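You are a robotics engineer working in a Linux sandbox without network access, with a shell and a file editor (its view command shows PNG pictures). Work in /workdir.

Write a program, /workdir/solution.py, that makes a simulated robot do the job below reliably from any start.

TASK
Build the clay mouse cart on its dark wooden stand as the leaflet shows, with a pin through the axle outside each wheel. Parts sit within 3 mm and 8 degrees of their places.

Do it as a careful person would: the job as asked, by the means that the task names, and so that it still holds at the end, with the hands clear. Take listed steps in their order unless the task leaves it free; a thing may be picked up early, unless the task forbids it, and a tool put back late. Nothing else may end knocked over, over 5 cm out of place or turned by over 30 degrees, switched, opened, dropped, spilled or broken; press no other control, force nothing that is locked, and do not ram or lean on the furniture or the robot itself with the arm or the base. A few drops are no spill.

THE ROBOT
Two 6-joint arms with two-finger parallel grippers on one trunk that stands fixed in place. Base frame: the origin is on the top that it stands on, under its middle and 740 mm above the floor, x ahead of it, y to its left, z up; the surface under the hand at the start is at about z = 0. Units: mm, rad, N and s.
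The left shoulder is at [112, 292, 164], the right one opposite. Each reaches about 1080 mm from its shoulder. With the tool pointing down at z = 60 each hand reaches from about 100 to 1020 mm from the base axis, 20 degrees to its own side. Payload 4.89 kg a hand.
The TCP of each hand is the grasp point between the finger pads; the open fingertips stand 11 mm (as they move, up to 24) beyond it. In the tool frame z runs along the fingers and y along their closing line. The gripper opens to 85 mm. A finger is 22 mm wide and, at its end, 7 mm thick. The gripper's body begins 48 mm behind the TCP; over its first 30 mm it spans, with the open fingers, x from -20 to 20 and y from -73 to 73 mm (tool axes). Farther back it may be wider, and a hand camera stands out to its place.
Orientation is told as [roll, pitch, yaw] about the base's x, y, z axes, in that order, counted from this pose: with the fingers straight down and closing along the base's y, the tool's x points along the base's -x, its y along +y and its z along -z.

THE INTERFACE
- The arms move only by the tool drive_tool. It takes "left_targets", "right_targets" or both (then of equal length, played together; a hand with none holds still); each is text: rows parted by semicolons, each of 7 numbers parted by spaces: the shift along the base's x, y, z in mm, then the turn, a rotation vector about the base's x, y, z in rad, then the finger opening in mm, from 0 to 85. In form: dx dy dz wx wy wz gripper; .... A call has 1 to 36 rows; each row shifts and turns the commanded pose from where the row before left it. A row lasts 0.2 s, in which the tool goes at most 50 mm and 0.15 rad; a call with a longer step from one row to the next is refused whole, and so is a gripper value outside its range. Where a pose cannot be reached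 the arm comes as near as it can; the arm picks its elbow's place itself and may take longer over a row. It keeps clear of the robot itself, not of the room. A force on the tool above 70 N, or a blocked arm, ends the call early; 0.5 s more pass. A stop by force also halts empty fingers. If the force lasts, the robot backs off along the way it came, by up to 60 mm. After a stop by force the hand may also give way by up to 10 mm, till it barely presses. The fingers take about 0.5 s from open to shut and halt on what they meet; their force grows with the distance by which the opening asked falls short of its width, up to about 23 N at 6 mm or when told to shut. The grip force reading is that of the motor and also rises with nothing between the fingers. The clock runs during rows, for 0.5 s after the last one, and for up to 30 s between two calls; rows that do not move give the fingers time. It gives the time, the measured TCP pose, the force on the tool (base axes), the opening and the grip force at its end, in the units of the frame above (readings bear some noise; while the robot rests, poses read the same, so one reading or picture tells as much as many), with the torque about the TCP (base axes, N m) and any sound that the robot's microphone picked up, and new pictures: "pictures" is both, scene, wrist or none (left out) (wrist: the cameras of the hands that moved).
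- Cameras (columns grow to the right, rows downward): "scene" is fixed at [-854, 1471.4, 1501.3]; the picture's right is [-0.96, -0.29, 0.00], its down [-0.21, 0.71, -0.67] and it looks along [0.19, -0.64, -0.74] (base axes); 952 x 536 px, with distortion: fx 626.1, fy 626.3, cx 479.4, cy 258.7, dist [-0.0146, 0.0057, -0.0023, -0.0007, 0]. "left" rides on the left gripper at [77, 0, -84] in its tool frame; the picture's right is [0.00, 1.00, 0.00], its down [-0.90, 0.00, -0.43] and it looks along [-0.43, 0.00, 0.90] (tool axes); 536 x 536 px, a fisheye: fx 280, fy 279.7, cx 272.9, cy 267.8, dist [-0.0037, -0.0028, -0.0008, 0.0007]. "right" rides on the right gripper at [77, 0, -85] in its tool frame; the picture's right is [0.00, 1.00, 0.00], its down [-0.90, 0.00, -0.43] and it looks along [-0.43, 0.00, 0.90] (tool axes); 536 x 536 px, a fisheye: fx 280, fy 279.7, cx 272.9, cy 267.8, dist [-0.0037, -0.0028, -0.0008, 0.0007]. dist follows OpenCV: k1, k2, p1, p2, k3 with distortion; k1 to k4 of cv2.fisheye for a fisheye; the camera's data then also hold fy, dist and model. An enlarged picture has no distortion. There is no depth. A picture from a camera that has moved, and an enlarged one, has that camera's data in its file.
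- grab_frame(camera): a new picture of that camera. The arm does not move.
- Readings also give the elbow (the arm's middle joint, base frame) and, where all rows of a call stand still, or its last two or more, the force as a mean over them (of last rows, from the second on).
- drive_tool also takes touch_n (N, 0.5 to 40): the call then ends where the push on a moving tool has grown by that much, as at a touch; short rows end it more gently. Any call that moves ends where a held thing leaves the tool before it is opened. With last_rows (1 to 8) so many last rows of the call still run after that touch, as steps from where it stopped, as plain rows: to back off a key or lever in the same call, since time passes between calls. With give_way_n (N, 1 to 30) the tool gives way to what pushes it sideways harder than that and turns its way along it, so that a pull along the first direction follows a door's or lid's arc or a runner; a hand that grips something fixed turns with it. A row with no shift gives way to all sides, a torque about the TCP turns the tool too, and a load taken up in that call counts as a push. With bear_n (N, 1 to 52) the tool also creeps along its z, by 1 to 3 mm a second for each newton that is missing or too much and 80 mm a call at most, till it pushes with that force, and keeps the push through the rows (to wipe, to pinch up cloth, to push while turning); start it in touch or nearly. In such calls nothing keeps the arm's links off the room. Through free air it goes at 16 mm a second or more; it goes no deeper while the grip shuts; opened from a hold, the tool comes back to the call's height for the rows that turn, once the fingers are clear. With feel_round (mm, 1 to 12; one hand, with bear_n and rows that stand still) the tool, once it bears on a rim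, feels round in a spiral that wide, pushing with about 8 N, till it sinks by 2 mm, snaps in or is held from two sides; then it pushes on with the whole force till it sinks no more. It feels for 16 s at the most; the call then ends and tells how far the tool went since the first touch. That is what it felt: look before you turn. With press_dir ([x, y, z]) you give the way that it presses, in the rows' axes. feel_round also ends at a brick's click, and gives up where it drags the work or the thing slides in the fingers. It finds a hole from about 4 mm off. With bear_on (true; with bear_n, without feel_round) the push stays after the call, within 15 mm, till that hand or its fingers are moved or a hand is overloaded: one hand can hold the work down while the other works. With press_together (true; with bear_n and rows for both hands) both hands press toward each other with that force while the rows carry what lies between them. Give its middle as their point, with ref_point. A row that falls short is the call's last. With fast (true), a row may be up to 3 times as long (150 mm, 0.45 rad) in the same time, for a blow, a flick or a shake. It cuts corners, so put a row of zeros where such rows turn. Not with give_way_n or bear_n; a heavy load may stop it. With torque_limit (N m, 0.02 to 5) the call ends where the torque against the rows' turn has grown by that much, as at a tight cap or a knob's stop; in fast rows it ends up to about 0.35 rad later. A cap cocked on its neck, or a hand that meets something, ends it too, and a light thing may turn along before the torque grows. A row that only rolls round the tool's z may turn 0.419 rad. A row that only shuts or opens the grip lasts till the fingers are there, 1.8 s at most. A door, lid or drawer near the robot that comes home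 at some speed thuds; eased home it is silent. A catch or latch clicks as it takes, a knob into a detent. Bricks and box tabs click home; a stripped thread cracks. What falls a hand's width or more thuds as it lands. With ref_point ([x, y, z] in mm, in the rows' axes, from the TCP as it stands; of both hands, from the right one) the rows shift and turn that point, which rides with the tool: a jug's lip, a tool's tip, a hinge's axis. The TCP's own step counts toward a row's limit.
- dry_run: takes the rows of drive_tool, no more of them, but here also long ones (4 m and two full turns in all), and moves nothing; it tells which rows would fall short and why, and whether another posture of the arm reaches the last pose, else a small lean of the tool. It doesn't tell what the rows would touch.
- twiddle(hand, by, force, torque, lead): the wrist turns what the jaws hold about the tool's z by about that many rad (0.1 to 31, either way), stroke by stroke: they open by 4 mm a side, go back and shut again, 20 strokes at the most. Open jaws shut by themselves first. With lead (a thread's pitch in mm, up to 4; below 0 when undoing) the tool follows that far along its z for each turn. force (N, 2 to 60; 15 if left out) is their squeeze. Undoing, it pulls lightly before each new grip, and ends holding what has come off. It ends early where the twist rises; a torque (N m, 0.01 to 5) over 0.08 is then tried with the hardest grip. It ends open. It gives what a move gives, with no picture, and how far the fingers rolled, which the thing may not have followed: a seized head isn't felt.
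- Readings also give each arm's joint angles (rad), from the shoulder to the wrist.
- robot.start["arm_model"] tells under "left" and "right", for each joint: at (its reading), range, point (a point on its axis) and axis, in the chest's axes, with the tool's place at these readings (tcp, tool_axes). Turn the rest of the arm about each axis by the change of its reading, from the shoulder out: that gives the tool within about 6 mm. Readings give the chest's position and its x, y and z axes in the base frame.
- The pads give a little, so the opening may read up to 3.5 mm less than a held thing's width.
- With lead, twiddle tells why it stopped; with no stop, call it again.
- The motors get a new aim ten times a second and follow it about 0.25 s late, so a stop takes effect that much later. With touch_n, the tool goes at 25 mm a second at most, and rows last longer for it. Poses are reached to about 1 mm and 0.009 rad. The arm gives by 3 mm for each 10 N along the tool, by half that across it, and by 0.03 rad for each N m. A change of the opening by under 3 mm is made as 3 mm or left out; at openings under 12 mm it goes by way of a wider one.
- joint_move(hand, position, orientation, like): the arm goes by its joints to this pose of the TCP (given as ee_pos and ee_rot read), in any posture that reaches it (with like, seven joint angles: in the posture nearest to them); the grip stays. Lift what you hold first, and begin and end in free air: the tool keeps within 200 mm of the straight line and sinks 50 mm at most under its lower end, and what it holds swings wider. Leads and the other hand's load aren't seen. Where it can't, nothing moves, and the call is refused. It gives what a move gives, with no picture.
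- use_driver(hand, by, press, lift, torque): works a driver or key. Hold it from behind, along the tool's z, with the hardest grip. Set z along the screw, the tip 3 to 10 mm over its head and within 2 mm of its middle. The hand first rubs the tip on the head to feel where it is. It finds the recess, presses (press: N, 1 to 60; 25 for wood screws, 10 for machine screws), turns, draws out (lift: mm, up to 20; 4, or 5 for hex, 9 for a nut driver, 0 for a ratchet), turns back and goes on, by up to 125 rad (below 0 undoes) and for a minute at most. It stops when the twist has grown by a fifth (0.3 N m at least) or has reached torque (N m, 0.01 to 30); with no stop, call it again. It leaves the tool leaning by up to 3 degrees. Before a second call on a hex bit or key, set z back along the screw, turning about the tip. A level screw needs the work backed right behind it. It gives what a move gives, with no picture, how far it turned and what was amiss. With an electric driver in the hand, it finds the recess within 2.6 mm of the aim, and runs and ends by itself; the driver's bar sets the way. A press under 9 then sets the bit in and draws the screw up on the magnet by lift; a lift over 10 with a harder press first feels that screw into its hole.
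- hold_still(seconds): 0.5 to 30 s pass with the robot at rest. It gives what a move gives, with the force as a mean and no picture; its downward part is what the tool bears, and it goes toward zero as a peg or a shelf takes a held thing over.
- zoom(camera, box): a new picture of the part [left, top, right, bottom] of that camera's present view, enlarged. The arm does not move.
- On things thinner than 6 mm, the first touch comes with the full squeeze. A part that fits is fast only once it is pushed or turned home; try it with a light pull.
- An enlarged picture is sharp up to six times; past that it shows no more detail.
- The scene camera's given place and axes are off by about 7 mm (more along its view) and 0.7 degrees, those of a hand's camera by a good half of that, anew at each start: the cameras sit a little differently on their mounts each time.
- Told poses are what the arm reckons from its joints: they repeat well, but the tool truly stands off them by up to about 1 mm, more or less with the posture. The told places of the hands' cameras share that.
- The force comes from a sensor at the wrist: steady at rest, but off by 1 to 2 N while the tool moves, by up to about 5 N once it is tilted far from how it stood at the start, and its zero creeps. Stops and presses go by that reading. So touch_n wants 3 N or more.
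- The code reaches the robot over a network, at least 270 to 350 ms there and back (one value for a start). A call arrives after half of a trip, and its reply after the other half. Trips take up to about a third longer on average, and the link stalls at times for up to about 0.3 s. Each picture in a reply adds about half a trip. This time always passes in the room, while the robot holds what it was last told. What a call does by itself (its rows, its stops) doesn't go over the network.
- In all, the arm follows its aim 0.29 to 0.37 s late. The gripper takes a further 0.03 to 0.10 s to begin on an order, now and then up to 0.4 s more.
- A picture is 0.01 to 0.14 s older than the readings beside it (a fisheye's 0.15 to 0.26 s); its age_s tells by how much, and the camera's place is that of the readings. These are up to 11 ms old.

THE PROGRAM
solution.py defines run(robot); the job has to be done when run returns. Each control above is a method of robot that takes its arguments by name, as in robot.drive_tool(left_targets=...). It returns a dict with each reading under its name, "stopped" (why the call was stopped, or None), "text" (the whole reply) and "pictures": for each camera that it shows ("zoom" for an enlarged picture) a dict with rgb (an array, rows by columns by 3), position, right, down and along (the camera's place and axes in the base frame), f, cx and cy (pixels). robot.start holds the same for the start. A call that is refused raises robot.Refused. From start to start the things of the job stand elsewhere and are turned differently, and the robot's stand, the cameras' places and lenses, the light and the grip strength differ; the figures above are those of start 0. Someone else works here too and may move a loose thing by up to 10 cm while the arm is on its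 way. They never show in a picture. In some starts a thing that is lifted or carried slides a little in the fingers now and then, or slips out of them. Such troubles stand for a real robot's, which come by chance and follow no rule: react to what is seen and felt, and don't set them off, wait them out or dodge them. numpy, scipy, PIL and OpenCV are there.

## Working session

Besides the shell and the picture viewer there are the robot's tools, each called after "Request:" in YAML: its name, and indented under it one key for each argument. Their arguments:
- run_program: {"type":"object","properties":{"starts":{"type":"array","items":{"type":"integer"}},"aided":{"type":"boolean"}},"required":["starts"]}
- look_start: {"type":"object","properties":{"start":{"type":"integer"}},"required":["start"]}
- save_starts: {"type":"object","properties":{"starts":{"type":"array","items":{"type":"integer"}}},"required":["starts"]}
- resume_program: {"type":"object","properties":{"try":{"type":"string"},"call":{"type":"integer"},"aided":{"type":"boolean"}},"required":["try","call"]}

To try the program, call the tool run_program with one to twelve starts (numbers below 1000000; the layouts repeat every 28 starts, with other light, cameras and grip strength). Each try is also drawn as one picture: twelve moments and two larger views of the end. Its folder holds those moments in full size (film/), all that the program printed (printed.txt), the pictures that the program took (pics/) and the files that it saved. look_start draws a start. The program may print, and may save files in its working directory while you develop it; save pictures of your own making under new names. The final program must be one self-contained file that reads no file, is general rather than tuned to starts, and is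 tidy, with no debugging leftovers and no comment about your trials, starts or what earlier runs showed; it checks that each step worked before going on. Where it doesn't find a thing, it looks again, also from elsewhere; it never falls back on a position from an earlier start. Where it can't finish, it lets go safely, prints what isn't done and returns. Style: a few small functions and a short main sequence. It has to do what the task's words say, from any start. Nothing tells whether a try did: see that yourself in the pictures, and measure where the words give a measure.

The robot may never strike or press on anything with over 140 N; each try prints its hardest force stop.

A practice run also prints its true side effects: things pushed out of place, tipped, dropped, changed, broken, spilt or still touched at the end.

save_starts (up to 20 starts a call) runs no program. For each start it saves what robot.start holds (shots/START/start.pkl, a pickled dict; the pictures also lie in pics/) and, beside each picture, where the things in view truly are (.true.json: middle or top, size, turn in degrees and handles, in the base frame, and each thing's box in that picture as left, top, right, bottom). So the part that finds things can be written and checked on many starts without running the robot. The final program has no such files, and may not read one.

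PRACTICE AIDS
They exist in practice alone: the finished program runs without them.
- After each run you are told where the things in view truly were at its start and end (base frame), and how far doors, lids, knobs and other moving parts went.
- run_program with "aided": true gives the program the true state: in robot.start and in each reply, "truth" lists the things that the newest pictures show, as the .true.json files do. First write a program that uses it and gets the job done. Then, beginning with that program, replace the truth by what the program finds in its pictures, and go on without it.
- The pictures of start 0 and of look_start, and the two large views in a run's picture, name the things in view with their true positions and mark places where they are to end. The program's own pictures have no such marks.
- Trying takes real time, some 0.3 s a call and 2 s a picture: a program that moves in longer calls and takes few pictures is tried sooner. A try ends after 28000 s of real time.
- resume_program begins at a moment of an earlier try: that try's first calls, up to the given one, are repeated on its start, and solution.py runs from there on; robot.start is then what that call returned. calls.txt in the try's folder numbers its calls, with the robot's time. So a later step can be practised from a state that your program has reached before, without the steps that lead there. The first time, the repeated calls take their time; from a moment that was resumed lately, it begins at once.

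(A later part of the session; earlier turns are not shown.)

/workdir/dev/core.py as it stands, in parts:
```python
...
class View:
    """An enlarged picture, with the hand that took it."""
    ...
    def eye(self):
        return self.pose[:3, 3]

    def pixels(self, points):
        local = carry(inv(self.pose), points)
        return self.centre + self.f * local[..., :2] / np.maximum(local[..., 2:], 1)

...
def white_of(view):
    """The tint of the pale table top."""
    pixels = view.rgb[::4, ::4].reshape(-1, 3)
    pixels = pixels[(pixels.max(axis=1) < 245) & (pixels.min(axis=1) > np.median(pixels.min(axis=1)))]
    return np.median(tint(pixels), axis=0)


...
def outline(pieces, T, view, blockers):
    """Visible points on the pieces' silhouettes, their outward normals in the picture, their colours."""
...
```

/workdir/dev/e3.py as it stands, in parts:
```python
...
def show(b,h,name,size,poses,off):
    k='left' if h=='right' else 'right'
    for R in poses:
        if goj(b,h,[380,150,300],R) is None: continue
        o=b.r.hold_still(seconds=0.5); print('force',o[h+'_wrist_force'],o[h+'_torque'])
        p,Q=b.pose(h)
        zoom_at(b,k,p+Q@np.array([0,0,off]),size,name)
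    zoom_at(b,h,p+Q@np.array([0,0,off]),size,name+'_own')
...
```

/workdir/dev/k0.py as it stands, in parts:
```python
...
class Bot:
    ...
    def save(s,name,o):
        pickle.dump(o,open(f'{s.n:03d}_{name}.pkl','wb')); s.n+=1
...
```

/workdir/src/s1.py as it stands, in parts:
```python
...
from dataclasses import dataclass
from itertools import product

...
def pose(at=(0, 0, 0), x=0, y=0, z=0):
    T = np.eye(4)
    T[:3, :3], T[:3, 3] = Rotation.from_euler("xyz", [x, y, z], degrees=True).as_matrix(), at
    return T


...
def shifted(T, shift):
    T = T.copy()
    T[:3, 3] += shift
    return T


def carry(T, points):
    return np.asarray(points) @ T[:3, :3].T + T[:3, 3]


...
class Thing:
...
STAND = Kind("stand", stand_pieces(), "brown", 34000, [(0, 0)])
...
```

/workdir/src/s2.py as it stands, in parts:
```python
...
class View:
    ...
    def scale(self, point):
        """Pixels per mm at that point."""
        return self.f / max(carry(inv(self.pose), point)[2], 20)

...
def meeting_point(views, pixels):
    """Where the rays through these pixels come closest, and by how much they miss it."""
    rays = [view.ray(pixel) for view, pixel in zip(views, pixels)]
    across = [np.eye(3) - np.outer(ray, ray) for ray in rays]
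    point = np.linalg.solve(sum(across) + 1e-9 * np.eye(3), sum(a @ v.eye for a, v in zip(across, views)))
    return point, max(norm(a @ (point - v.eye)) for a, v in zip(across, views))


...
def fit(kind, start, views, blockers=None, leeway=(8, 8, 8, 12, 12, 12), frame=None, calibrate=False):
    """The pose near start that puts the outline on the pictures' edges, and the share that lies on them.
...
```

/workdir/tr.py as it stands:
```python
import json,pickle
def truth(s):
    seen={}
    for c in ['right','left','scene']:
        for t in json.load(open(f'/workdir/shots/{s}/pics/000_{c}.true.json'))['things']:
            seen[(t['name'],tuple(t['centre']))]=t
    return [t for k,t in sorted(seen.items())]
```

Request:
run_program:
  starts: [0,1,5,7,9,13,15,17,18,22,23,26]

```text
start 0: the program ran to its end; ended at 78 s after 34 calls; force stops 0; side effects: none; picture: runs/007_start0/film.png
truly, at the start (base frame, mm): wooden cart stand middle [346.0, 103.0, 35.0], turned -85.0 degrees; cart body middle [472.0, 445.0, 45.0], turned -107.0 degrees; green wheel middle [369.0, 259.0, 41.0], turned 175.0 degrees; yellow pin middle [462.0, 300.0, 42.0], turned -95.0 degrees; green wheel middle [409.0, -45.0, 41.0], turned -180.0 degrees; yellow pin middle [498.0, -40.0, 42.0], turned -90.0 degrees; green wheel middle [264.0, 269.0, 41.0], turned 175.0 degrees; yellow pin middle [456.0, 245.0, 42.0], turned -95.0 degrees; green wheel middle [304.0, -45.0, 41.0], turned -180.0 degrees; yellow pin middle [498.0, -95.0, 42.0], turned -90.0 degrees; red throne middle [293.0, -101.0, 38.0], turned 144.0 degrees; orange parasol middle [460.0, -343.0, 46.0], turned -89.0 degrees; leaflet middle [660.0, 117.0, 133.0], turned -92.0 degrees; parasol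 board middle [388.0, -115.0, 17.0], turned -90.0 degrees; cart body board middle [358.0, 370.0, 16.0], turned -95.0 degrees; cloth middle [376.0, 702.0, 26.0], its own corners [[373.0, 703.0, 1.0], [333.0, 795.0, 10.0], [325.0, 652.0, 16.0], [321.0, 599.0, 1.0]], 20% lying open
truly, at the end (base frame, mm): wooden cart stand middle [346.0, 103.0, 35.0], turned -85.0 degrees; cart body middle [472.0, 445.0, 45.0], turned -107.0 degrees; green wheel middle [369.0, 259.0, 41.0], turned 175.0 degrees; yellow pin middle [462.0, 300.0, 42.0], turned -95.0 degrees; green wheel middle [409.0, -45.0, 41.0], turned -180.0 degrees; yellow pin middle [498.0, -40.0, 42.0], turned -90.0 degrees; green wheel middle [264.0, 269.0, 41.0], turned 175.0 degrees; yellow pin middle [456.0, 245.0, 42.0], turned -95.0 degrees; green wheel middle [304.0, -45.0, 41.0], turned -180.0 degrees; yellow pin middle [498.0, -95.0, 42.0], turned -90.0 degrees; red throne middle [293.0, -101.0, 38.0], turned 144.0 degrees; orange parasol middle [460.0, -343.0, 46.0], turned -89.0 degrees; cart body board middle [358.0, 370.0, 16.0], turned -95.0 degrees; leaflet middle [660.0, 117.0, 133.0], turned -92.0 degrees; parasol board middle [388.0, -115.0, 17.0], turned -90.0 degrees; leaflet middle [565.0, -644.0, 513.0], turned -180.0 degrees
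stand 4 22.7 23
leaflet 2 31.9 32
r1 2 38.8 38
r2 1 42.1 42
lstand 4 66.6 65
l1 3 77.2 75

start 1: the program ran to its end; ended at 75 s after 34 calls; force stops 0; side effects: none; picture: runs/007_start1/film.png
truly, at the start (base frame, mm): wooden cart stand middle [311.0, 149.0, 35.0], turned -88.0 degrees; cart body middle [276.0, 496.0, 48.0], turned -148.0 degrees; green wheel middle [349.0, 312.0, 41.0], turned -177.0 degrees; yellow pin middle [435.0, 366.0, 42.0], turned -87.0 degrees; green wheel middle [359.0, 8.0, 42.0], turned -98.0 degrees; yellow pin middle [448.0, 10.0, 42.0], turned -90.0 degrees; green wheel middle [244.0, 307.0, 41.0], turned -177.0 degrees; yellow pin middle [438.0, 311.0, 42.0], turned -87.0 degrees; green wheel middle [254.0, 5.0, 41.0], turned -180.0 degrees; yellow pin middle [448.0, -45.0, 42.0], turned -90.0 degrees; red throne middle [202.0, -154.0, 38.0], turned -149.0 degrees; orange parasol middle [336.0, -56.0, 36.0], turned -19.0 degrees; cart body board middle [323.0, 421.0, 16.0], turned -87.0 degrees; parasol board middle [338.0, -65.0, 17.0], turned -90.0 degrees; leaflet middle [614.0, 200.0, 133.0], turned -95.0 degrees; cloth middle [326.0, 752.0, 26.0], its own corners [[323.0, 753.0, 1.0], [283.0, 845.0, 10.0], [275.0, 702.0, 16.0], [271.0, 649.0, 1.0]], 20% lying open
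truly, at the end (base frame, mm): wooden cart stand middle [311.0, 149.0, 35.0], turned -88.0 degrees; cart body middle [276.0, 496.0, 48.0], turned -148.0 degrees; green wheel middle [349.0, 312.0, 41.0], turned -177.0 degrees; yellow pin middle [435.0, 366.0, 42.0], turned -87.0 degrees; green wheel middle [359.0, 8.0, 42.0], turned -98.0 degrees; yellow pin middle [448.0, 10.0, 42.0], turned -90.0 degrees; green wheel middle [244.0, 307.0, 41.0], turned -177.0 degrees; yellow pin middle [438.0, 311.0, 42.0], turned -87.0 degrees; green wheel middle [254.0, 5.0, 41.0], turned -180.0 degrees; yellow pin middle [448.0, -45.0, 42.0], turned -90.0 degrees; red throne middle [202.0, -154.0, 38.0], turned -149.0 degrees; orange parasol middle [336.0, -56.0, 36.0], turned -19.0 degrees; leaflet middle [614.0, 200.0, 133.0], turned -95.0 degrees; cart body board middle [323.0, 421.0, 16.0], turned -87.0 degrees; leaflet middle [515.0, -594.0, 513.0], turned -180.0 degrees; parasol board middle [338.0, -65.0, 17.0], turned -90.0 degrees
stand 4 21.5 23
leaflet 2 30.6 31
r1 2 37.2 38
r2 1 40.4 42
lstand 4 64.5 62
l1 3 74.5 71

start 5: the program ran to its end; ended at 75 s after 34 calls; force stops 0; side effects: none; picture: runs/007_start5/film.png
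truly, at the start (base frame, mm): wooden cart stand middle [368.0, 157.0, 35.0], turned -87.0 degrees; cart body middle [321.0, 493.0, 48.0], turned 93.0 degrees; green wheel middle [339.0, 302.0, 41.0], turned 178.0 degrees; yellow pin middle [429.0, 349.0, 42.0], turned -92.0 degrees; green wheel middle [359.0, 5.0, 41.0], turned -180.0 degrees; yellow pin middle [448.0, 10.0, 42.0], turned -90.0 degrees; green wheel middle [234.0, 305.0, 41.0], turned 178.0 degrees; yellow pin middle [427.0, 294.0, 42.0], turned -92.0 degrees; green wheel middle [254.0, 5.0, 41.0], turned -180.0 degrees; yellow pin middle [448.0, -45.0, 42.0], turned -90.0 degrees; red throne middle [298.0, -119.0, 38.0], turned 163.0 degrees; orange parasol middle [490.0, -78.0, 55.0], turned -2.0 degrees; leaflet middle [609.0, 142.0, 133.0], turned -90.0 degrees; parasol board middle [338.0, -65.0, 17.0], turned -90.0 degrees; cart body board middle [321.0, 412.0, 16.0], turned -92.0 degrees
truly, at the end (base frame, mm): wooden cart stand middle [368.0, 157.0, 35.0], turned -87.0 degrees; cart body middle [321.0, 493.0, 48.0], turned 93.0 degrees; green wheel middle [339.0, 302.0, 41.0], turned 178.0 degrees; yellow pin middle [429.0, 349.0, 42.0], turned -92.0 degrees; green wheel middle [359.0, 5.0, 41.0], turned -180.0 degrees; yellow pin middle [448.0, 10.0, 42.0], turned -90.0 degrees; green wheel middle [234.0, 305.0, 41.0], turned 178.0 degrees; yellow pin middle [427.0, 294.0, 42.0], turned -92.0 degrees; green wheel middle [254.0, 5.0, 41.0], turned -180.0 degrees; yellow pin middle [448.0, -45.0, 42.0], turned -90.0 degrees; red throne middle [298.0, -119.0, 38.0], turned 163.0 degrees; orange parasol middle [490.0, -78.0, 55.0], turned -2.0 degrees; leaflet middle [609.0, 142.0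, 133.0], turned -90.0 degrees; cart body board middle [321.0, 412.0, 16.0], turned -92.0 degrees; leaflet middle [515.0, -594.0, 513.0], turned -180.0 degrees; parasol board middle [338.0, -65.0, 17.0], turned -90.0 degrees
stand 4 22.0 21
leaflet 2 31.0 30
r1 2 37.6 38
r2 1 40.8 41
lstand 4 64.7 64
l1 3 74.7 74

start 7: the program ran to its end; ended at 76 s after 34 calls; force stops 0; side effects: none; picture: runs/007_start7/film.png
truly, at the start (base frame, mm): wooden cart stand middle [321.0, 155.0, 35.0], turned -91.0 degrees; cart body middle [280.0, 526.0, 48.0], turned -89.0 degrees; green wheel middle [359.0, 315.0, 41.0], turned -180.0 degrees; yellow pin middle [448.0, 365.0, 42.0], turned -90.0 degrees; green wheel middle [359.0, 5.0, 41.0], turned -180.0 degrees; yellow pin middle [448.0, 10.0, 42.0], turned -90.0 degrees; green wheel middle [254.0, 315.0, 41.0], turned -180.0 degrees; yellow pin middle [448.0, 310.0, 42.0], turned -90.0 degrees; green wheel middle [254.0, 5.0, 41.0], turned -180.0 degrees; yellow pin middle [448.0, -45.0, 42.0], turned -90.0 degrees; red throne middle [189.0, -105.0, 37.0], turned 125.0 degrees; orange parasol middle [338.0, -250.0, 46.0], turned -8.0 degrees; parasol board middle [338.0, -65.0, 17.0], turned -90.0 degrees; leaflet middle [615.0, 148.0, 133.0], turned -86.0 degrees; cart body board middle [338.0, 425.0, 16.0], turned -90.0 degrees; cloth middle [326.0, 752.0, 26.0], its own corners [[323.0, 753.0, 1.0], [283.0, 845.0, 10.0], [275.0, 702.0, 16.0], [271.0, 649.0, 1.0]], 20% lying open
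truly, at the end (base frame, mm): wooden cart stand middle [321.0, 155.0, 35.0], turned -91.0 degrees; cart body middle [280.0, 526.0, 48.0], turned -89.0 degrees; green wheel middle [359.0, 315.0, 41.0], turned -180.0 degrees; yellow pin middle [448.0, 365.0, 42.0], turned -90.0 degrees; green wheel middle [359.0, 5.0, 41.0], turned -180.0 degrees; yellow pin middle [448.0, 10.0, 42.0], turned -90.0 degrees; green wheel middle [254.0, 315.0, 41.0], turned -180.0 degrees; yellow pin middle [448.0, 310.0, 42.0], turned -90.0 degrees; green wheel middle [254.0, 5.0, 41.0], turned -180.0 degrees; yellow pin middle [448.0, -45.0, 42.0], turned -90.0 degrees; red throne middle [189.0, -105.0, 37.0], turned 125.0 degrees; orange parasol middle [338.0, -250.0, 46.0], turned -8.0 degrees; leaflet middle [615.0, 148.0, 133.0], turned -86.0 degrees; cart body board middle [338.0, 425.0, 16.0], turned -90.0 degrees; leaflet middle [515.0, -594.0, 513.0], turned -180.0 degrees; parasol board middle [338.0, -65.0, 17.0], turned -90.0 degrees
stand 4 21.9 22
leaflet 2 31.1 31
r1 2 37.9 39
r2 1 41.1 42
lstand 4 65.6 66
l1 3 75.8 75

start 9: the program ran to its end; ended at 78 s after 34 calls; force stops 0; side effects: none; picture: runs/007_start9/film.png
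truly, at the start (base frame, mm): wooden cart stand middle [317.0, 159.0, 35.0], turned -81.0 degrees; cart body middle [297.0, 437.0, 48.0], turned -5.0 degrees; green wheel middle [359.0, 315.0, 41.0], turned -180.0 degrees; yellow pin middle [448.0, 365.0, 42.0], turned -90.0 degrees; green wheel middle [360.0, 4.0, 41.0], turned 180.0 degrees; yellow pin middle [448.0, 8.0, 42.0], turned -90.0 degrees; green wheel middle [254.0, 315.0, 41.0], turned -180.0 degrees; yellow pin middle [448.0, 310.0, 42.0], turned -90.0 degrees; green wheel middle [255.0, 4.0, 41.0], turned 180.0 degrees; yellow pin middle [448.0, -47.0, 42.0], turned -90.0 degrees; red throne middle [295.0, -125.0, 38.0], turned -110.0 degrees; orange parasol middle [455.0, -79.0, 28.0], turned -92.0 degrees; leaflet middle [599.0, 119.0, 133.0], turned -91.0 degrees; cart body board middle [338.0, 425.0, 16.0], turned -90.0 degrees; parasol board middle [338.0, -66.0, 17.0], turned -90.0 degrees; cloth middle [326.0, 752.0, 26.0], its own corners [[322.0, 753.0, 1.0], [282.0, 845.0, 10.0], [275.0, 703.0, 16.0], [270.0, 649.0, 1.0]], 20% lying open
truly, at the end (base frame, mm): wooden cart stand middle [317.0, 159.0, 35.0], turned -81.0 degrees; cart body middle [297.0, 437.0, 48.0], turned -5.0 degrees; green wheel middle [359.0, 315.0, 41.0], turned -180.0 degrees; yellow pin middle [448.0, 365.0, 42.0], turned -90.0 degrees; green wheel middle [360.0, 4.0, 41.0], turned 180.0 degrees; yellow pin middle [448.0, 8.0, 42.0], turned -90.0 degrees; green wheel middle [254.0, 315.0, 41.0], turned -180.0 degrees; yellow pin middle [448.0, 310.0, 42.0], turned -90.0 degrees; green wheel middle [255.0, 4.0, 41.0], turned 180.0 degrees; yellow pin middle [448.0, -47.0, 42.0], turned -90.0 degrees; red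 throne middle [295.0, -125.0, 38.0], turned -110.0 degrees; orange parasol middle [455.0, -79.0, 28.0], turned -92.0 degrees; leaflet middle [599.0, 119.0, 133.0], turned -91.0 degrees; cart body board middle [338.0, 425.0, 16.0], turned -90.0 degrees; leaflet middle [515.0, -594.0, 513.0], turned -180.0 degrees; parasol board middle [338.0, -66.0, 17.0], turned -90.0 degrees
stand 4 22.4 24
leaflet 2 31.7 33
r1 2 38.6 40
r2 1 42.0 44
lstand 4 66.6 64
l1 3 77.0 73

start 13: the program ran to its end; ended at 77 s after 34 calls; force stops 0; side effects: none; picture: runs/007_start13/film.png
truly, at the start (base frame, mm): wooden cart stand middle [301.0, 167.0, 35.0], turned -93.0 degrees; cart body middle [310.0, 505.0, 48.0], turned 122.0 degrees; green wheel middle [360.0, 319.0, 41.0], turned -179.0 degrees; yellow pin middle [449.0, 370.0, 42.0], turned -89.0 degrees; green wheel middle [359.0, 5.0, 41.0], turned -180.0 degrees; yellow pin middle [448.0, 10.0, 42.0], turned -90.0 degrees; green wheel middle [255.0, 318.0, 41.0], turned -179.0 degrees; yellow pin middle [449.0, 315.0, 42.0], turned -89.0 degrees; green wheel middle [254.0, 5.0, 41.0], turned -180.0 degrees; yellow pin middle [448.0, -45.0, 42.0], turned -90.0 degrees; red throne middle [203.0, -96.0, 38.0], turned 165.0 degrees; orange parasol middle [505.0, -73.0, 45.0], turned 136.0 degrees; leaflet middle [614.0, 137.0, 133.0], turned -95.0 degrees; parasol board middle [338.0, -65.0, 17.0], turned -90.0 degrees; cart body board middle [338.0, 429.0, 16.0], turned -89.0 degrees; cloth middle [326.0, 752.0, 26.0], its own corners [[323.0, 753.0, 1.0], [283.0, 845.0, 10.0], [275.0, 702.0, 16.0], [271.0, 649.0, 1.0]], 20% lying open
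truly, at the end (base frame, mm): wooden cart stand middle [301.0, 167.0, 35.0], turned -93.0 degrees; cart body middle [310.0, 505.0, 48.0], turned 122.0 degrees; green wheel middle [360.0, 319.0, 41.0], turned -179.0 degrees; yellow pin middle [449.0, 370.0, 42.0], turned -89.0 degrees; green wheel middle [359.0, 5.0, 41.0], turned -180.0 degrees; yellow pin middle [448.0, 10.0, 42.0], turned -90.0 degrees; green wheel middle [255.0, 318.0, 41.0], turned -179.0 degrees; yellow pin middle [449.0, 315.0, 42.0], turned -89.0 degrees; green wheel middle [254.0, 5.0, 41.0], turned -180.0 degrees; yellow pin middle [448.0, -45.0, 42.0], turned -90.0 degrees; red throne middle [203.0, -96.0, 38.0], turned 165.0 degrees; orange parasol middle [505.0, -73.0, 45.0], turned 136.0 degrees; leaflet middle [614.0, 137.0, 133.0], turned -95.0 degrees; cart body board middle [338.0, 429.0, 16.0], turned -89.0 degrees; leaflet middle [515.0, -594.0, 513.0], turned -180.0 degrees; parasol board middle [338.0, -65.0, 17.0], turned -90.0 degrees
stand 4 22.1 18
leaflet 2 31.4 26
r1 2 38.2 34
r2 1 41.6 38
lstand 4 66.2 62
l1 3 76.5 74

start 15: the program ran to its end; ended at 79 s after 34 calls; force stops 0; side effects: none; picture: runs/007_start15/film.png
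truly, at the start (base frame, mm): wooden cart stand middle [290.0, 152.0, 35.0], turned -84.0 degrees; cart body middle [391.0, 495.0, 48.0], turned 7.0 degrees; green wheel middle [312.0, 320.0, 41.0], turned -175.0 degrees; yellow pin middle [396.0, 378.0, 42.0], turned -85.0 degrees; green wheel middle [309.0, 5.0, 41.0], turned -180.0 degrees; yellow pin middle [398.0, 10.0, 42.0], turned -90.0 degrees; green wheel middle [208.0, 312.0, 41.0], turned -175.0 degrees; yellow pin middle [401.0, 323.0, 42.0], turned -85.0 degrees; green wheel middle [204.0, 5.0, 41.0], turned -180.0 degrees; yellow pin middle [398.0, -45.0, 42.0], turned -86.0 degrees; red throne middle [161.0, -93.0, 38.0], turned 18.0 degrees; orange parasol middle [427.0, -91.0, 29.0], turned -46.0 degrees; leaflet middle [556.0, 147.0, 133.0], turned -92.0 degrees; parasol board middle [288.0, -65.0, 17.0], turned -90.0 degrees; cart body board middle [282.0, 428.0, 16.0], turned -85.0 degrees; steel finger bowl middle [588.0, 820.0, 20.0], turned 90.0 degrees
truly, at the end (base frame, mm): wooden cart stand middle [290.0, 152.0, 35.0], turned -84.0 degrees; cart body middle [391.0, 495.0, 48.0], turned 7.0 degrees; green wheel middle [312.0, 320.0, 41.0], turned -175.0 degrees; yellow pin middle [396.0, 378.0, 42.0], turned -85.0 degrees; green wheel middle [309.0, 5.0, 41.0], turned -180.0 degrees; yellow pin middle [398.0, 10.0, 42.0], turned -90.0 degrees; green wheel middle [208.0, 312.0, 41.0], turned -175.0 degrees; yellow pin middle [401.0, 323.0, 42.0], turned -85.0 degrees; green wheel middle [204.0, 5.0, 41.0], turned -180.0 degrees; yellow pin middle [398.0, -45.0, 42.0], turned -86.0 degrees; red throne middle [161.0, -93.0, 38.0], turned 18.0 degrees; orange parasol middle [427.0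, -91.0, 29.0], turned -46.0 degrees; leaflet middle [556.0, 147.0, 133.0], turned -92.0 degrees; cart body board middle [282.0, 428.0, 16.0], turned -85.0 degrees; leaflet middle [465.0, -594.0, 513.0], turned -180.0 degrees; parasol board middle [288.0, -65.0, 17.0], turned -90.0 degrees
stand 4 22.5 19
leaflet 2 31.8 28
r1 2 38.8 36
r2 1 42.1 41
lstand 4 67.2 65
l1 3 77.9 76

start 17: the program ran to its end; ended at 77 s after 34 calls; force stops 0; side effects: none; picture: runs/007_start17/film.png
truly, at the start (base frame, mm): wooden cart stand middle [344.0, 147.0, 35.0], turned -93.0 degrees; cart body middle [323.0, 440.0, 48.0], turned -76.0 degrees; green wheel middle [364.0, 311.0, 41.0], turned -176.0 degrees; yellow pin middle [449.0, 367.0, 42.0], turned -86.0 degrees; green wheel middle [352.0, 6.0, 41.0], turned 180.0 degrees; yellow pin middle [440.0, 11.0, 42.0], turned -90.0 degrees; green wheel middle [259.0, 303.0, 41.0], turned -176.0 degrees; yellow pin middle [452.0, 312.0, 42.0], turned -86.0 degrees; green wheel middle [247.0, 6.0, 41.0], turned 180.0 degrees; yellow pin middle [440.0, -44.0, 42.0], turned -90.0 degrees; red throne middle [278.0, -121.0, 38.0], turned -65.0 degrees; orange parasol middle [387.0, -53.0, 58.0], turned 41.0 degrees; cart body board middle [335.0, 419.0, 16.0], turned -86.0 degrees; leaflet middle [608.0, 186.0, 133.0], turned -92.0 degrees; parasol board middle [330.0, -64.0, 17.0], turned -90.0 degrees; cloth middle [326.0, 752.0, 26.0], its own corners [[323.0, 753.0, 1.0], [283.0, 845.0, 10.0], [275.0, 702.0, 16.0], [271.0, 649.0, 1.0]], 20% lying open
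truly, at the end (base frame, mm): wooden cart stand middle [344.0, 147.0, 35.0], turned -93.0 degrees; cart body middle [323.0, 440.0, 48.0], turned -76.0 degrees; green wheel middle [364.0, 311.0, 41.0], turned -176.0 degrees; yellow pin middle [449.0, 367.0, 42.0], turned -86.0 degrees; green wheel middle [352.0, 6.0, 41.0], turned 180.0 degrees; yellow pin middle [440.0, 11.0, 42.0], turned -90.0 degrees; green wheel middle [259.0, 303.0, 41.0], turned -176.0 degrees; yellow pin middle [452.0, 312.0, 42.0], turned -86.0 degrees; green wheel middle [247.0, 6.0, 41.0], turned 180.0 degrees; yellow pin middle [440.0, -44.0, 42.0], turned -90.0 degrees; red throne middle [278.0, -121.0, 38.0], turned -65.0 degrees; orange parasol middle [387.0, -53.0, 58.0], turned 41.0 degrees; leaflet middle [608.0, 186.0, 133.0], turned -92.0 degrees; cart body board middle [335.0, 419.0, 16.0], turned -86.0 degrees; leaflet middle [515.0, -594.0, 513.0], turned -180.0 degrees; parasol board middle [330.0, -64.0, 17.0], turned -90.0 degrees
stand 4 22.3 22
leaflet 2 31.5 31
r1 2 38.2 38
r2 1 41.5 42
lstand 4 65.9 65
l1 3 76.1 74

start 18: the program ran to its end; ended at 79 s after 34 calls; force stops 0; side effects: none; picture: runs/007_start18/film.png
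truly, at the start (base frame, mm): wooden cart stand middle [318.0, 167.0, 35.0], turned -83.0 degrees; cart body middle [338.0, 483.0, 48.0], turned -170.0 degrees; green wheel middle [359.0, 315.0, 41.0], turned -180.0 degrees; yellow pin middle [448.0, 365.0, 42.0], turned -90.0 degrees; green wheel middle [360.0, 8.0, 42.0], turned 4.0 degrees; yellow pin middle [451.0, 18.0, 42.0], turned -87.0 degrees; green wheel middle [254.0, 315.0, 41.0], turned -180.0 degrees; yellow pin middle [448.0, 310.0, 42.0], turned -90.0 degrees; green wheel middle [258.0, 2.0, 41.0], turned -177.0 degrees; yellow pin middle [454.0, -37.0, 42.0], turned -87.0 degrees; red throne middle [313.0, -95.0, 38.0], turned 173.0 degrees; orange parasol middle [353.0, -57.0, 56.0], turned 146.0 degrees; leaflet middle [630.0, 212.0, 133.0], turned -89.0 degrees; parasol board middle [345.0, -63.0, 17.0], turned -87.0 degrees; cloth middle [326.0, 752.0, 26.0], its own corners [[323.0, 753.0, 1.0], [283.0, 845.0, 10.0], [275.0, 702.0, 16.0], [271.0, 649.0, 1.0]], 20% lying open; cart body board middle [338.0, 425.0, 16.0], turned -90.0 degrees
truly, at the end (base frame, mm): wooden cart stand middle [318.0, 167.0, 35.0], turned -83.0 degrees; cart body middle [338.0, 483.0, 48.0], turned -170.0 degrees; green wheel middle [359.0, 315.0, 41.0], turned -180.0 degrees; yellow pin middle [448.0, 365.0, 42.0], turned -90.0 degrees; green wheel middle [360.0, 8.0, 42.0], turned 4.0 degrees; yellow pin middle [451.0, 18.0, 42.0], turned -87.0 degrees; green wheel middle [254.0, 315.0, 41.0], turned -180.0 degrees; yellow pin middle [448.0, 310.0, 42.0], turned -90.0 degrees; green wheel middle [258.0, 2.0, 41.0], turned -177.0 degrees; yellow pin middle [454.0, -37.0, 42.0], turned -87.0 degrees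; red throne middle [313.0, -95.0, 38.0], turned 173.0 degrees; orange parasol middle [353.0, -57.0, 56.0], turned 146.0 degrees; leaflet middle [630.0, 212.0, 133.0], turned -89.0 degrees; cart body board middle [338.0, 425.0, 16.0], turned -90.0 degrees; leaflet middle [515.0, -594.0, 513.0], turned -180.0 degrees; parasol board middle [345.0, -63.0, 17.0], turned -87.0 degrees
stand 4 22.6 24
leaflet 2 32.4 33
r1 2 39.4 41
r2 1 42.8 45
lstand 4 67.8 64
l1 3 78.5 74

start 22: the program ran to its end; ended at 75 s after 34 calls; force stops 0; side effects: none; picture: runs/007_start22/film.png
truly, at the start (base frame, mm): wooden cart stand middle [370.0, 169.0, 35.0], turned -90.0 degrees; cart body middle [423.0, 494.0, 48.0], turned -65.0 degrees; green wheel middle [340.0, 313.0, 41.0], turned 179.0 degrees; yellow pin middle [429.0, 363.0, 42.0], turned -91.0 degrees; green wheel middle [359.0, 5.0, 41.0], turned 180.0 degrees; yellow pin middle [448.0, 10.0, 42.0], turned -90.0 degrees; green wheel middle [235.0, 315.0, 41.0], turned 179.0 degrees; yellow pin middle [429.0, 308.0, 42.0], turned -91.0 degrees; green wheel middle [254.0, 5.0, 41.0], turned -180.0 degrees; yellow pin middle [448.0, -45.0, 42.0], turned -90.0 degrees; red throne middle [472.0, -156.0, 38.0], turned 81.0 degrees; orange parasol middle [300.0, -37.0, 58.0], turned -15.0 degrees; parasol board middle [338.0, -65.0, 17.0], turned -90.0 degrees; leaflet middle [607.0, 120.0, 133.0], turned -94.0 degrees; cart body board middle [320.0, 424.0, 16.0], turned -91.0 degrees; cloth middle [326.0, 752.0, 26.0], its own corners [[322.0, 753.0, 1.0], [282.0, 845.0, 10.0], [275.0, 703.0, 16.0], [270.0, 649.0, 1.0]], 20% lying open
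truly, at the end (base frame, mm): wooden cart stand middle [370.0, 169.0, 35.0], turned -90.0 degrees; cart body middle [423.0, 494.0, 48.0], turned -65.0 degrees; green wheel middle [340.0, 313.0, 41.0], turned 179.0 degrees; yellow pin middle [429.0, 363.0, 42.0], turned -91.0 degrees; green wheel middle [359.0, 5.0, 41.0], turned 180.0 degrees; yellow pin middle [448.0, 10.0, 42.0], turned -90.0 degrees; green wheel middle [235.0, 315.0, 41.0], turned 179.0 degrees; yellow pin middle [429.0, 308.0, 42.0], turned -91.0 degrees; green wheel middle [254.0, 5.0, 41.0], turned -180.0 degrees; yellow pin middle [448.0, -45.0, 42.0], turned -90.0 degrees; red throne middle [472.0, -156.0, 38.0], turned 81.0 degrees; orange parasol middle [300.0, -37.0, 58.0], turned -15.0 degrees; leaflet middle [607.0, 120.0, 133.0], turned -94.0 degrees; cart body board middle [320.0, 424.0, 16.0], turned -91.0 degrees; leaflet middle [515.0, -594.0, 513.0], turned -180.0 degrees; parasol board middle [338.0, -65.0, 17.0], turned -90.0 degrees
stand 4 21.7 17
leaflet 2 30.8 25
r1 2 37.4 32
r2 1 40.6 36
lstand 4 64.6 59
l1 3 74.6 70

start 23: the program ran to its end; ended at 79 s after 34 calls; force stops 0; side effects: none; picture: runs/007_start23/film.png
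truly, at the start (base frame, mm): wooden cart stand middle [429.0, 117.0, 35.0], turned -93.0 degrees; cart body middle [310.0, 418.0, 48.0], turned 150.0 degrees; green wheel middle [412.0, 264.0, 41.0], turned -180.0 degrees; yellow pin middle [501.0, 314.0, 42.0], turned -90.0 degrees; green wheel middle [409.0, -45.0, 41.0], turned -180.0 degrees; yellow pin middle [498.0, -40.0, 42.0], turned -90.0 degrees; green wheel middle [307.0, 264.0, 41.0], turned -180.0 degrees; yellow pin middle [501.0, 259.0, 42.0], turned -90.0 degrees; green wheel middle [304.0, -45.0, 41.0], turned -180.0 degrees; yellow pin middle [498.0, -95.0, 42.0], turned -90.0 degrees; red throne middle [302.0, -98.0, 38.0], turned 106.0 degrees; orange parasol middle [330.0, -155.0, 58.0], turned 121.0 degrees; leaflet middle [657.0, 98.0, 133.0], turned -90.0 degrees; parasol board middle [388.0, -115.0, 17.0], turned -90.0 degrees; cart body board middle [391.0, 374.0, 16.0], turned -90.0 degrees; steel finger bowl middle [688.0, 770.0, 20.0], turned 90.0 degrees
truly, at the end (base frame, mm): wooden cart stand middle [429.0, 117.0, 35.0], turned -93.0 degrees; cart body middle [310.0, 418.0, 48.0], turned 150.0 degrees; green wheel middle [412.0, 264.0, 41.0], turned -180.0 degrees; yellow pin middle [501.0, 314.0, 42.0], turned -90.0 degrees; green wheel middle [409.0, -45.0, 41.0], turned -180.0 degrees; yellow pin middle [498.0, -40.0, 42.0], turned -90.0 degrees; green wheel middle [307.0, 264.0, 41.0], turned -180.0 degrees; yellow pin middle [501.0, 259.0, 42.0], turned -90.0 degrees; green wheel middle [304.0, -45.0, 41.0], turned -180.0 degrees; yellow pin middle [498.0, -95.0, 42.0], turned -90.0 degrees; red throne middle [302.0, -98.0, 38.0], turned 106.0 degrees; orange parasol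 middle [330.0, -155.0, 58.0], turned 121.0 degrees; cart body board middle [391.0, 374.0, 16.0], turned -90.0 degrees; leaflet middle [657.0, 98.0, 133.0], turned -90.0 degrees; parasol board middle [388.0, -115.0, 17.0], turned -90.0 degrees; leaflet middle [565.0, -644.0, 513.0], turned -180.0 degrees
stand 4 23.8 24
leaflet 2 32.9 33
r1 2 39.9 41
r2 1 43.2 44
lstand 4 67.6 64
l1 3 77.9 74

start 26: the program ran to its end; ended at 76 s after 34 calls; force stops 0; side effects: none; picture: runs/007_start26/film.png
truly, at the start (base frame, mm): wooden cart stand middle [333.0, 149.0, 35.0], turned -87.0 degrees; cart body middle [227.0, 462.0, 48.0], turned 25.0 degrees; green wheel middle [341.0, 313.0, 41.0], turned 177.0 degrees; yellow pin middle [433.0, 357.0, 42.0], turned -93.0 degrees; green wheel middle [362.0, 2.0, 41.0], turned 178.0 degrees; yellow pin middle [451.0, 4.0, 42.0], turned -92.0 degrees; green wheel middle [236.0, 319.0, 41.0], turned 177.0 degrees; yellow pin middle [429.0, 302.0, 42.0], turned -93.0 degrees; green wheel middle [257.0, 6.0, 41.0], turned 178.0 degrees; yellow pin middle [449.0, -51.0, 42.0], turned -92.0 degrees; red throne middle [275.0, -109.0, 38.0], turned -124.0 degrees; orange parasol middle [303.0, -52.0, 58.0], turned 30.0 degrees; cloth middle [326.0, 752.0, 26.0], its own corners [[323.0, 753.0, 1.0], [283.0, 845.0, 10.0], [275.0, 702.0, 16.0], [271.0, 649.0, 1.0]], 20% lying open; cart body board middle [327.0, 424.0, 16.0], turned -93.0 degrees; parasol board middle [338.0, -67.0, 17.0], turned -92.0 degrees; leaflet middle [619.0, 206.0, 133.0], turned -93.0 degrees
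truly, at the end (base frame, mm): wooden cart stand middle [333.0, 149.0, 35.0], turned -87.0 degrees; cart body middle [227.0, 462.0, 48.0], turned 25.0 degrees; green wheel middle [341.0, 313.0, 41.0], turned 177.0 degrees; yellow pin middle [433.0, 357.0, 42.0], turned -93.0 degrees; green wheel middle [362.0, 2.0, 41.0], turned 178.0 degrees; yellow pin middle [451.0, 4.0, 42.0], turned -92.0 degrees; green wheel middle [236.0, 319.0, 41.0], turned 177.0 degrees; yellow pin middle [429.0, 302.0, 42.0], turned -93.0 degrees; green wheel middle [257.0, 6.0, 41.0], turned 178.0 degrees; yellow pin middle [449.0, -51.0, 42.0], turned -92.0 degrees; red throne middle [275.0, -109.0, 38.0], turned -124.0 degrees; orange parasol middle [303.0, -52.0, 58.0], turned 30.0 degrees; leaflet middle [619.0, 206.0, 133.0], turned -93.0 degrees; cart body board middle [327.0, 424.0, 16.0], turned -93.0 degrees; leaflet middle [515.0, -594.0, 513.0], turned -180.0 degrees; parasol board middle [338.0, -67.0, 17.0], turned -92.0 degrees
stand 4 21.6 18
leaflet 2 30.7 27
r1 2 37.5 34
r2 1 40.7 39
lstand 4 65.0 63
l1 3 75.1 75
```

```bash
cd /workdir; ls runs
```

```text
002_start1
004_start2
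005_start2
006_start11
007_start0
007_start1
007_start13
007_start15
007_start17
007_start18
007_start22
007_start23
007_start26
007_start5
007_start7
007_start9
```

```bash
cd /workdir; python - <<'E'
import pickle,numpy as np
from tr import truth
for s in range(28):
    o=pickle.load(open(f'shots/{s}/start.pkl','rb')); t={x['name']:x['centre'] for x in truth(s)}
    print(s,np.round(o['pictures']['scene']['position']).astype(int),{k[:7]:[int(a) for a in v[:2]] for k,v in t.items() if k in('cloth','leaflet','orange parasol') or 'bowl' in k})
E
cd dev; cat > data.py <<'E'
from core import *
import pickle,sys
sys.path.insert(0,'/workdir')
from tr import truth
from PIL import Image
np.set_printoptions(precision=2,suppress=True,linewidth=200)
STARTS=[0,1,5,7,9,13,15,17,18,22,23,26]
class H:
    def __init__(s): s.camera_error=np.eye(4); s.white=np.zeros(2)
def load(s,run='007'):
    d=pickle.load(open(f'/workdir/runs/{run}_start{s}/data.pkl','rb')); r,l=H(),H()
    V={k:[View(p,l if k in('lstand','l1') else r) for p in v] for k,v in d.items()}
    r.white=white_of(V['stand'][0]); l.white=white_of(V['lstand'][0])
    return V
def sheet(ims,out,cols=4,size=None):
    if size: ims=[cv2.resize(np.uint8(a),(size,size),interpolation=cv2.INTER_AREA) for a in ims]
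    h,w=ims[0].shape[:2]; n=(len(ims)+cols-1)//cols; S=np.zeros((n*h,cols*w,3),np.uint8)
    for i,a in enumerate(ims): S[i//cols*h:i//cols*h+h,i%cols*w:i%cols*w+w]=a
    Image.fromarray(S).save('/workdir/pics/'+out+'.png')
def draw(v,things,blockers=None):
    im=np.uint8(v.rgb).copy()
    for k,T in things:
        for p in v.pixels(outline(k.pieces,T,v,blockers)[0]): cv2.circle(im,tuple(np.round(p*16).astype(int)),10,(0,255,255),-1,cv2.LINE_AA,4)
    return im
def euler(T): return np.r_[T[:3,3],Rotation.from_matrix(T[:3,:3]).as_euler('xyz',degrees=True)]
E
cat ../src/s[1-4].py > core.py; python - <<'E'
from data import *
V=load(1); sheet([v.rgb for k in V for v in V[k]],'a',4,400); print([round(v.f) for k in V for v in V[k]])
E
```

```text
0 [-854 1471 1501] {'cloth': [376, 702], 'leaflet': [660, 117], 'orange ': [460, -343]}
1 [-381 1238 1363] {'cloth': [326, 752], 'leaflet': [614, 200], 'orange ': [336, -56]}
2 [-613 1435 1215] {'cloth': [326, 752], 'leaflet': [605, 164], 'orange ': [526, -112]}
3 [-314 1619  543] {'cloth': [376, 702], 'leaflet': [662, 150], 'orange ': [305, -301]}
4 [-344 2102  666] {'cloth': [326, 752], 'leaflet': [621, 150], 'orange ': [516, -98]}
5 [-565 1325 1310] {'leaflet': [609, 142], 'orange ': [490, -78]}
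6 [-338 1453 1025] {'leaflet': [602, 225], 'orange ': [403, -282]}
7 [-735 2100 1466] {'cloth': [326, 752], 'leaflet': [615, 148], 'orange ': [338, -250]}
8 [-317 1623  712] {'cloth': [326, 752], 'leaflet': [617, 169], 'orange ': [446, -199]}
9 [-563 2153 1464] {'cloth': [326, 752], 'leaflet': [599, 119], 'orange ': [455, -79]}
10 [-1056  1779  1281] {'cloth': [326, 752], 'leaflet': [621, 229], 'orange ': [637, -159]}
11 [-675 1670 1406] {'cloth': [376, 702], 'leaflet': [662, 118], 'orange ': [631, -336]}
12 [-512 2393  643] {'cloth': [376, 702], 'leaflet': [670, 72], 'orange ': [586, -406]}
13 [-675 1468 1221] {'cloth': [326, 752], 'leaflet': [614, 137], 'orange ': [505, -73]}
14 [-732 2078  861] {'cloth': [326, 752], 'leaflet': [619, 152], 'orange ': [618, -191]}
15 [-327 1561 1008] {'leaflet': [556, 147], 'orange ': [427, -91], 'steel f': [588, 820]}
16 [-612 1803 1121] {'cloth': [326, 752], 'leaflet': [618, 141], 'orange ': [273, -378]}
17 [-1348  -542  1317] {'cloth': [326, 752], 'leaflet': [608, 186], 'orange ': [387, -53]}
18 [-1156  -511  1426] {'cloth': [326, 752], 'leaflet': [630, 212], 'orange ': [353, -57]}
19 [-401 1640 1395] {'cloth': [326, 752], 'leaflet': [631, 181], 'orange ': [400, -349]}
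20 [-325 1838 1181] {'cloth': [376, 702], 'leaflet': [654, 183], 'orange ': [601, -177]}
21 [-851 1608 1337] {'cloth': [376, 702], 'leaflet': [668, 106], 'orange ': [384, -318]}
22 [-254 1753 1297] {'cloth': [326, 752], 'leaflet': [607, 120], 'orange ': [300, -37]}
23 [-449 1834 1191] {'leaflet': [657, 98], 'orange ': [330, -155], 'steel f': [688, 770]}
24 [-277 1523  961] {'cloth': [326, 752], 'leaflet': [615, 137], 'orange ': [288, -153]}
25 [-1256  2066  1375] {'cloth': [326, 752], 'leaflet': [630, 183], 'orange ': [546, -276]}
26 [-576 2451  798] {'cloth': [326, 752], 'leaflet': [619, 206], 'orange ': [303, -52]}
27 [-593 1472 1031] {'cloth': [376, 702], 'leaflet': [663, 119], 'orange ': [469, -159]}
[400, 400, 400, 400, 343, 343, 293, 293, 293, 400, 400, 400, 400, 293, 293, 293]
```

View /workdir/pics/a.png

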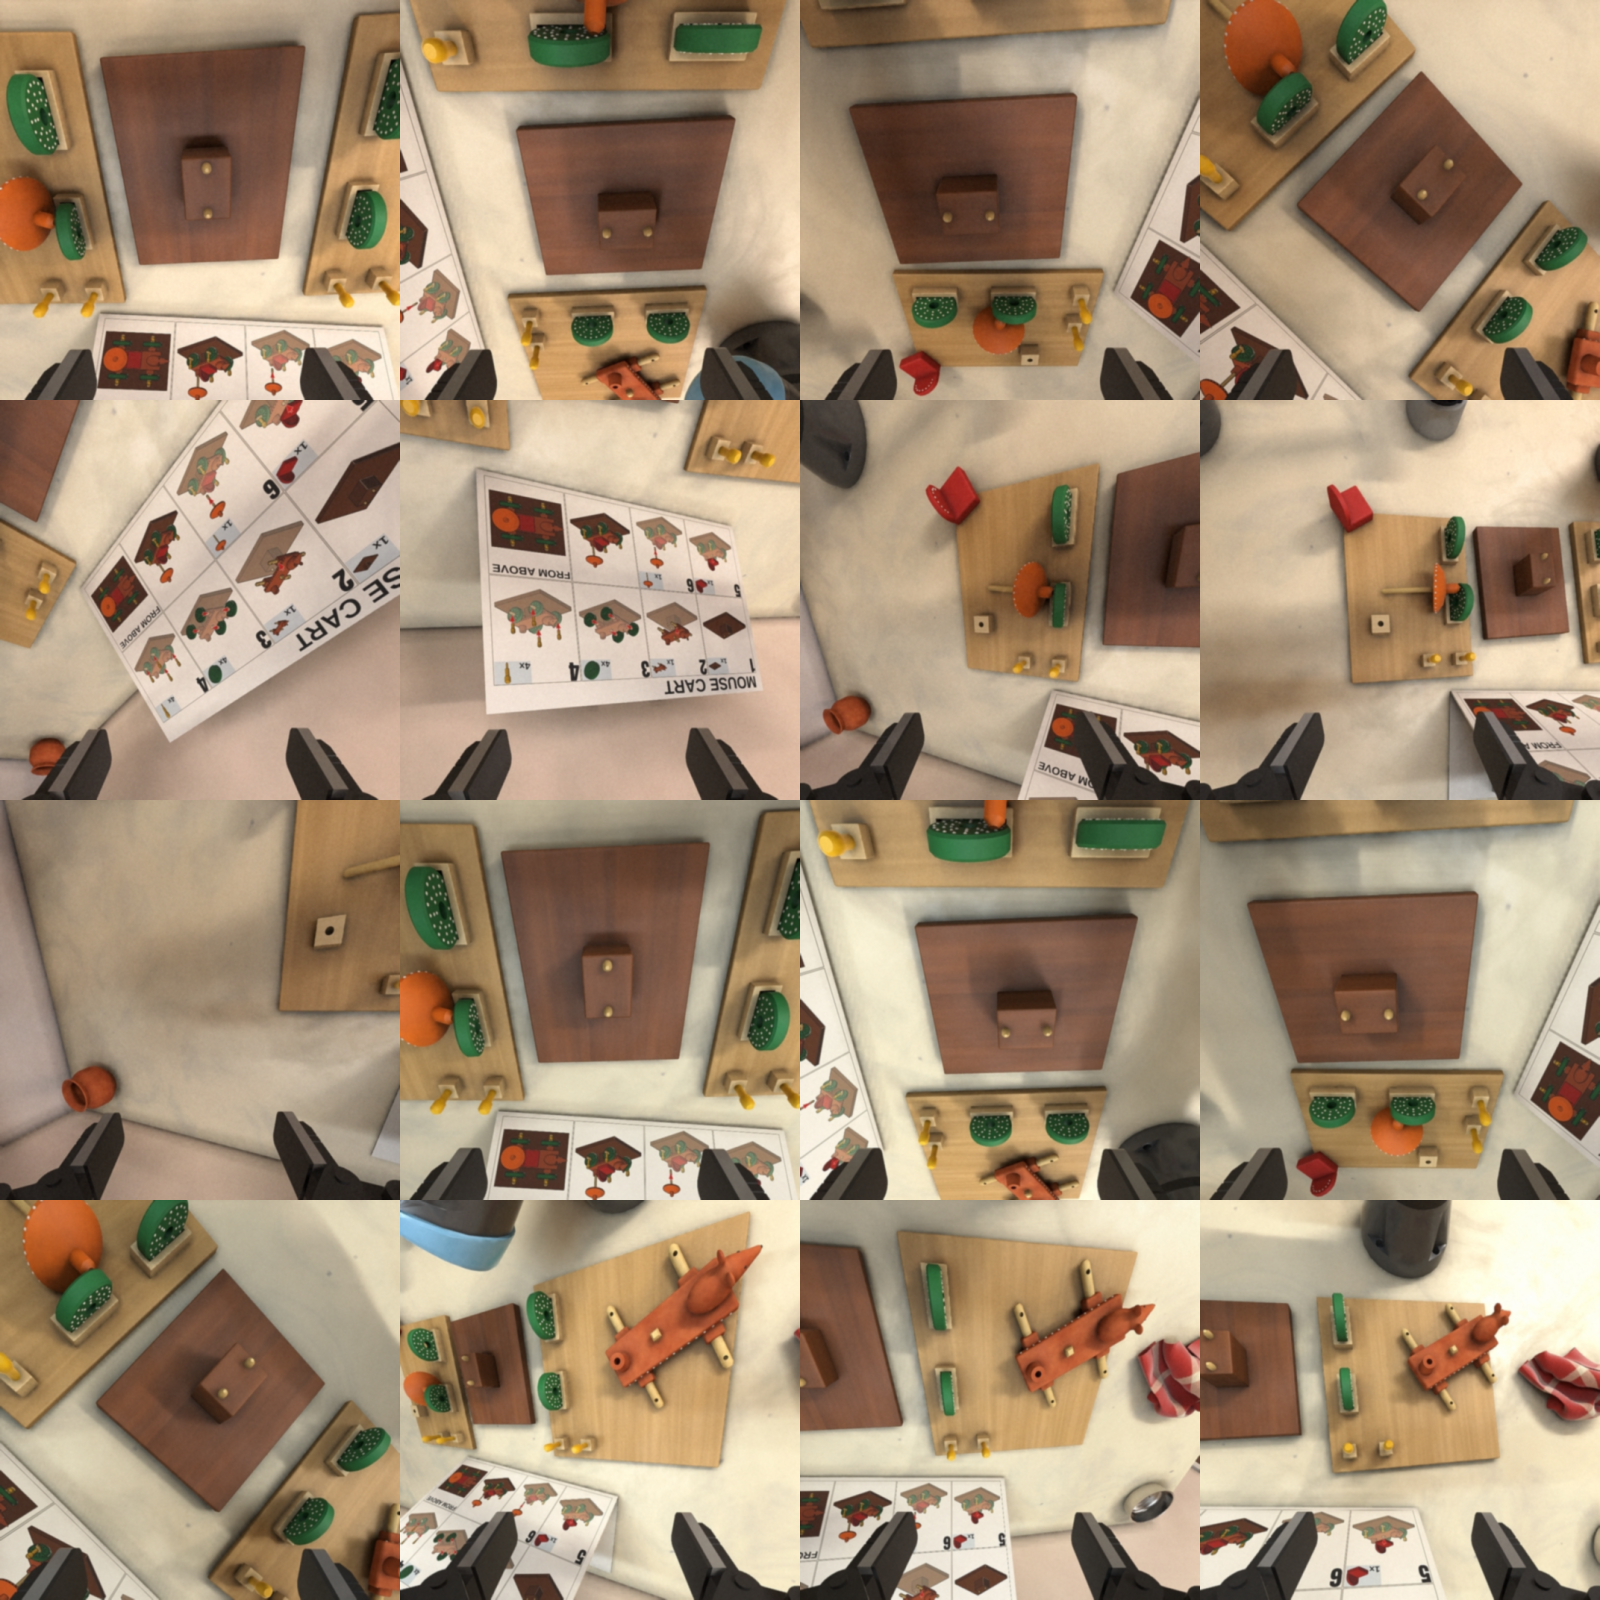

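```bash
cd /workdir/src; cat >> s2.py <<'E'

def silhouette(kind, T, view):
    """The pixels that the thing would cover with its main colour."""
    mask = np.zeros(view.rgb.shape[:2], np.uint8)
    for piece in kind.pieces:
        if piece.colour == kind.colour:
            cv2.fillConvexPoly(mask, cv2.convexHull(np.int32(view.pixels(carry(T, piece.points)) + 0.5)), 1)
    return mask


def centroid(mask):
    moments = cv2.moments(mask)
    return np.array([moments["m10"], moments["m01"]]) / max(moments["m00"], 1)


def overlap(a, b):
    return cv2.countNonZero(a & b) / max(cv2.countNonZero(a | b), 1)


def blobs(view, colour):
    count, labels, stats, _ = cv2.connectedComponentsWithStats(view.mask(colour))
    return [np.uint8(labels == i) for i in range(1, count) if stats[i, cv2.CC_STAT_AREA] > 50]


def guesses(kind, views, masks, point):
    """The poses near the point whose silhouettes best match these blobs, with their overlap."""
    found = []
    for (x, y), z in product(kind.lies, range(0, 360, 15)):
        T = pose(point, x, y, z) @ pose(-kind.middle)
        T = shifted(T, point - meeting_point(views, [centroid(silhouette(kind, T, v)) for v in views])[0])
        found.append((np.mean([overlap(silhouette(kind, T, v), m) for v, m in zip(views, masks)]), T))
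    return sorted(found, key=lambda guess: -guess[0])[:5]


def sightings(kind, views):
    """For each blob of the kind's colour and size that two views agree on: its place and likely poses."""
    seen = [[(view, mask, centroid(mask)) for mask in blobs(view, kind.colour)] for view in views]
    for first, second in combinations(seen, 2):
        for pair in product(first, second):
            both, masks, pixels = zip(*pair)
            point, miss = meeting_point(both, pixels)
            areas = [mask.sum() / view.scale(point) ** 2 / kind.area for view, mask in zip(both, masks)]
            if miss < 4 + 0.08 * kind.size and -15 < point[2] < 170 and 0.3 < min(areas) and max(areas) < 3:
                yield point, lambda: guesses(kind, both, masks, point)


def recognise(kind, views, blockers):
    """The things of this kind that the views show."""
    things = []
    for point, likely in sightings(kind, views):
        if all(norm(thing.middle - point) > 0.4 * kind.size for thing in things):
            fits = [fit(kind, T, views, blockers) for match, T in likely() if match > 0.4]
            T, share = max(fits, key=lambda found: found[1], default=(None, 0))
            note(kind.name, point, likely()[0][0], [round(f[1],2) for f in fits])
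            if share > 0.5:
                things.append(Thing(kind, T))
    return things


def leaflet_pieces(views):
    """The leaflet, folded like a tent: a plane through what both views show of its print."""
    sift = cv2.SIFT_create(contrastThreshold=0.02)
    found = [sift.detectAndCompute(cv2.cvtColor(np.uint8(v.rgb), cv2.COLOR_RGB2GRAY), None) for v in views]
    points = []
    for best, next_best in cv2.BFMatcher().knnMatch(found[0][1], found[1][1], k=2):
        pixels = np.array([found[0][0][best.queryIdx].pt, found[1][0][best.trainIdx].pt])
        point, miss = meeting_point(views, pixels)
        if best.distance < 0.85 * next_best.distance and miss < 1.5 and 20 < point[2] < 280:
            points.append(point)
    return np.array(points)

E
sed -i 's/from itertools import product/from itertools import combinations, product/' s1.py
cd ../dev; cat ../src/s[1-4].py > core.py; cat > t1.py <<'E'
from data import *
import core,time
core.note=lambda *a:None
for s in STARTS:
    V=load(s); t=[x for x in truth(s) if 'stand' in x['name']][0]
    for k in('stand','lstand'):
        t0=time.time(); vs=V[k]
        S=[g()[0] for p,g in sightings(STAND,vs[:2])]
        if not S: print(s,k,'none'); continue
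        m,T=max(S,key=lambda s:s[0]); e=euler(T); T=pose([e[0],e[1],0],z=e[5])
        T,share=fit(STAND,T,vs,None,(10,10,.3,.05,.05,10),calibrate=True)
        print(s,k[0],len(S),'%.2f %.2f'%(m,share),euler(T)-np.r_[t['centre'][:2],0,0,0,t['yaw']+90],euler(vs[0].hand.camera_error),vs[0].hand.white,'%.1f'%(time.time()-t0))
        for v in vs:
            T1,sh=fit(STAND,T,[v]); print('      ',euler(T1)-euler(T),round(sh,2)) if s in(0,9) else None
E
python t1.py
```

```text
0 stand none
0 lstand none
1 stand none
1 lstand none
5 stand none
5 lstand none
7 stand none
7 lstand none
9 stand none
9 lstand none
13 stand none
13 lstand none
15 stand none
15 lstand none
17 stand none
17 lstand none
18 stand none
18 lstand none
22 stand none
22 lstand none
23 stand none
23 lstand none
26 stand none
26 lstand none
```

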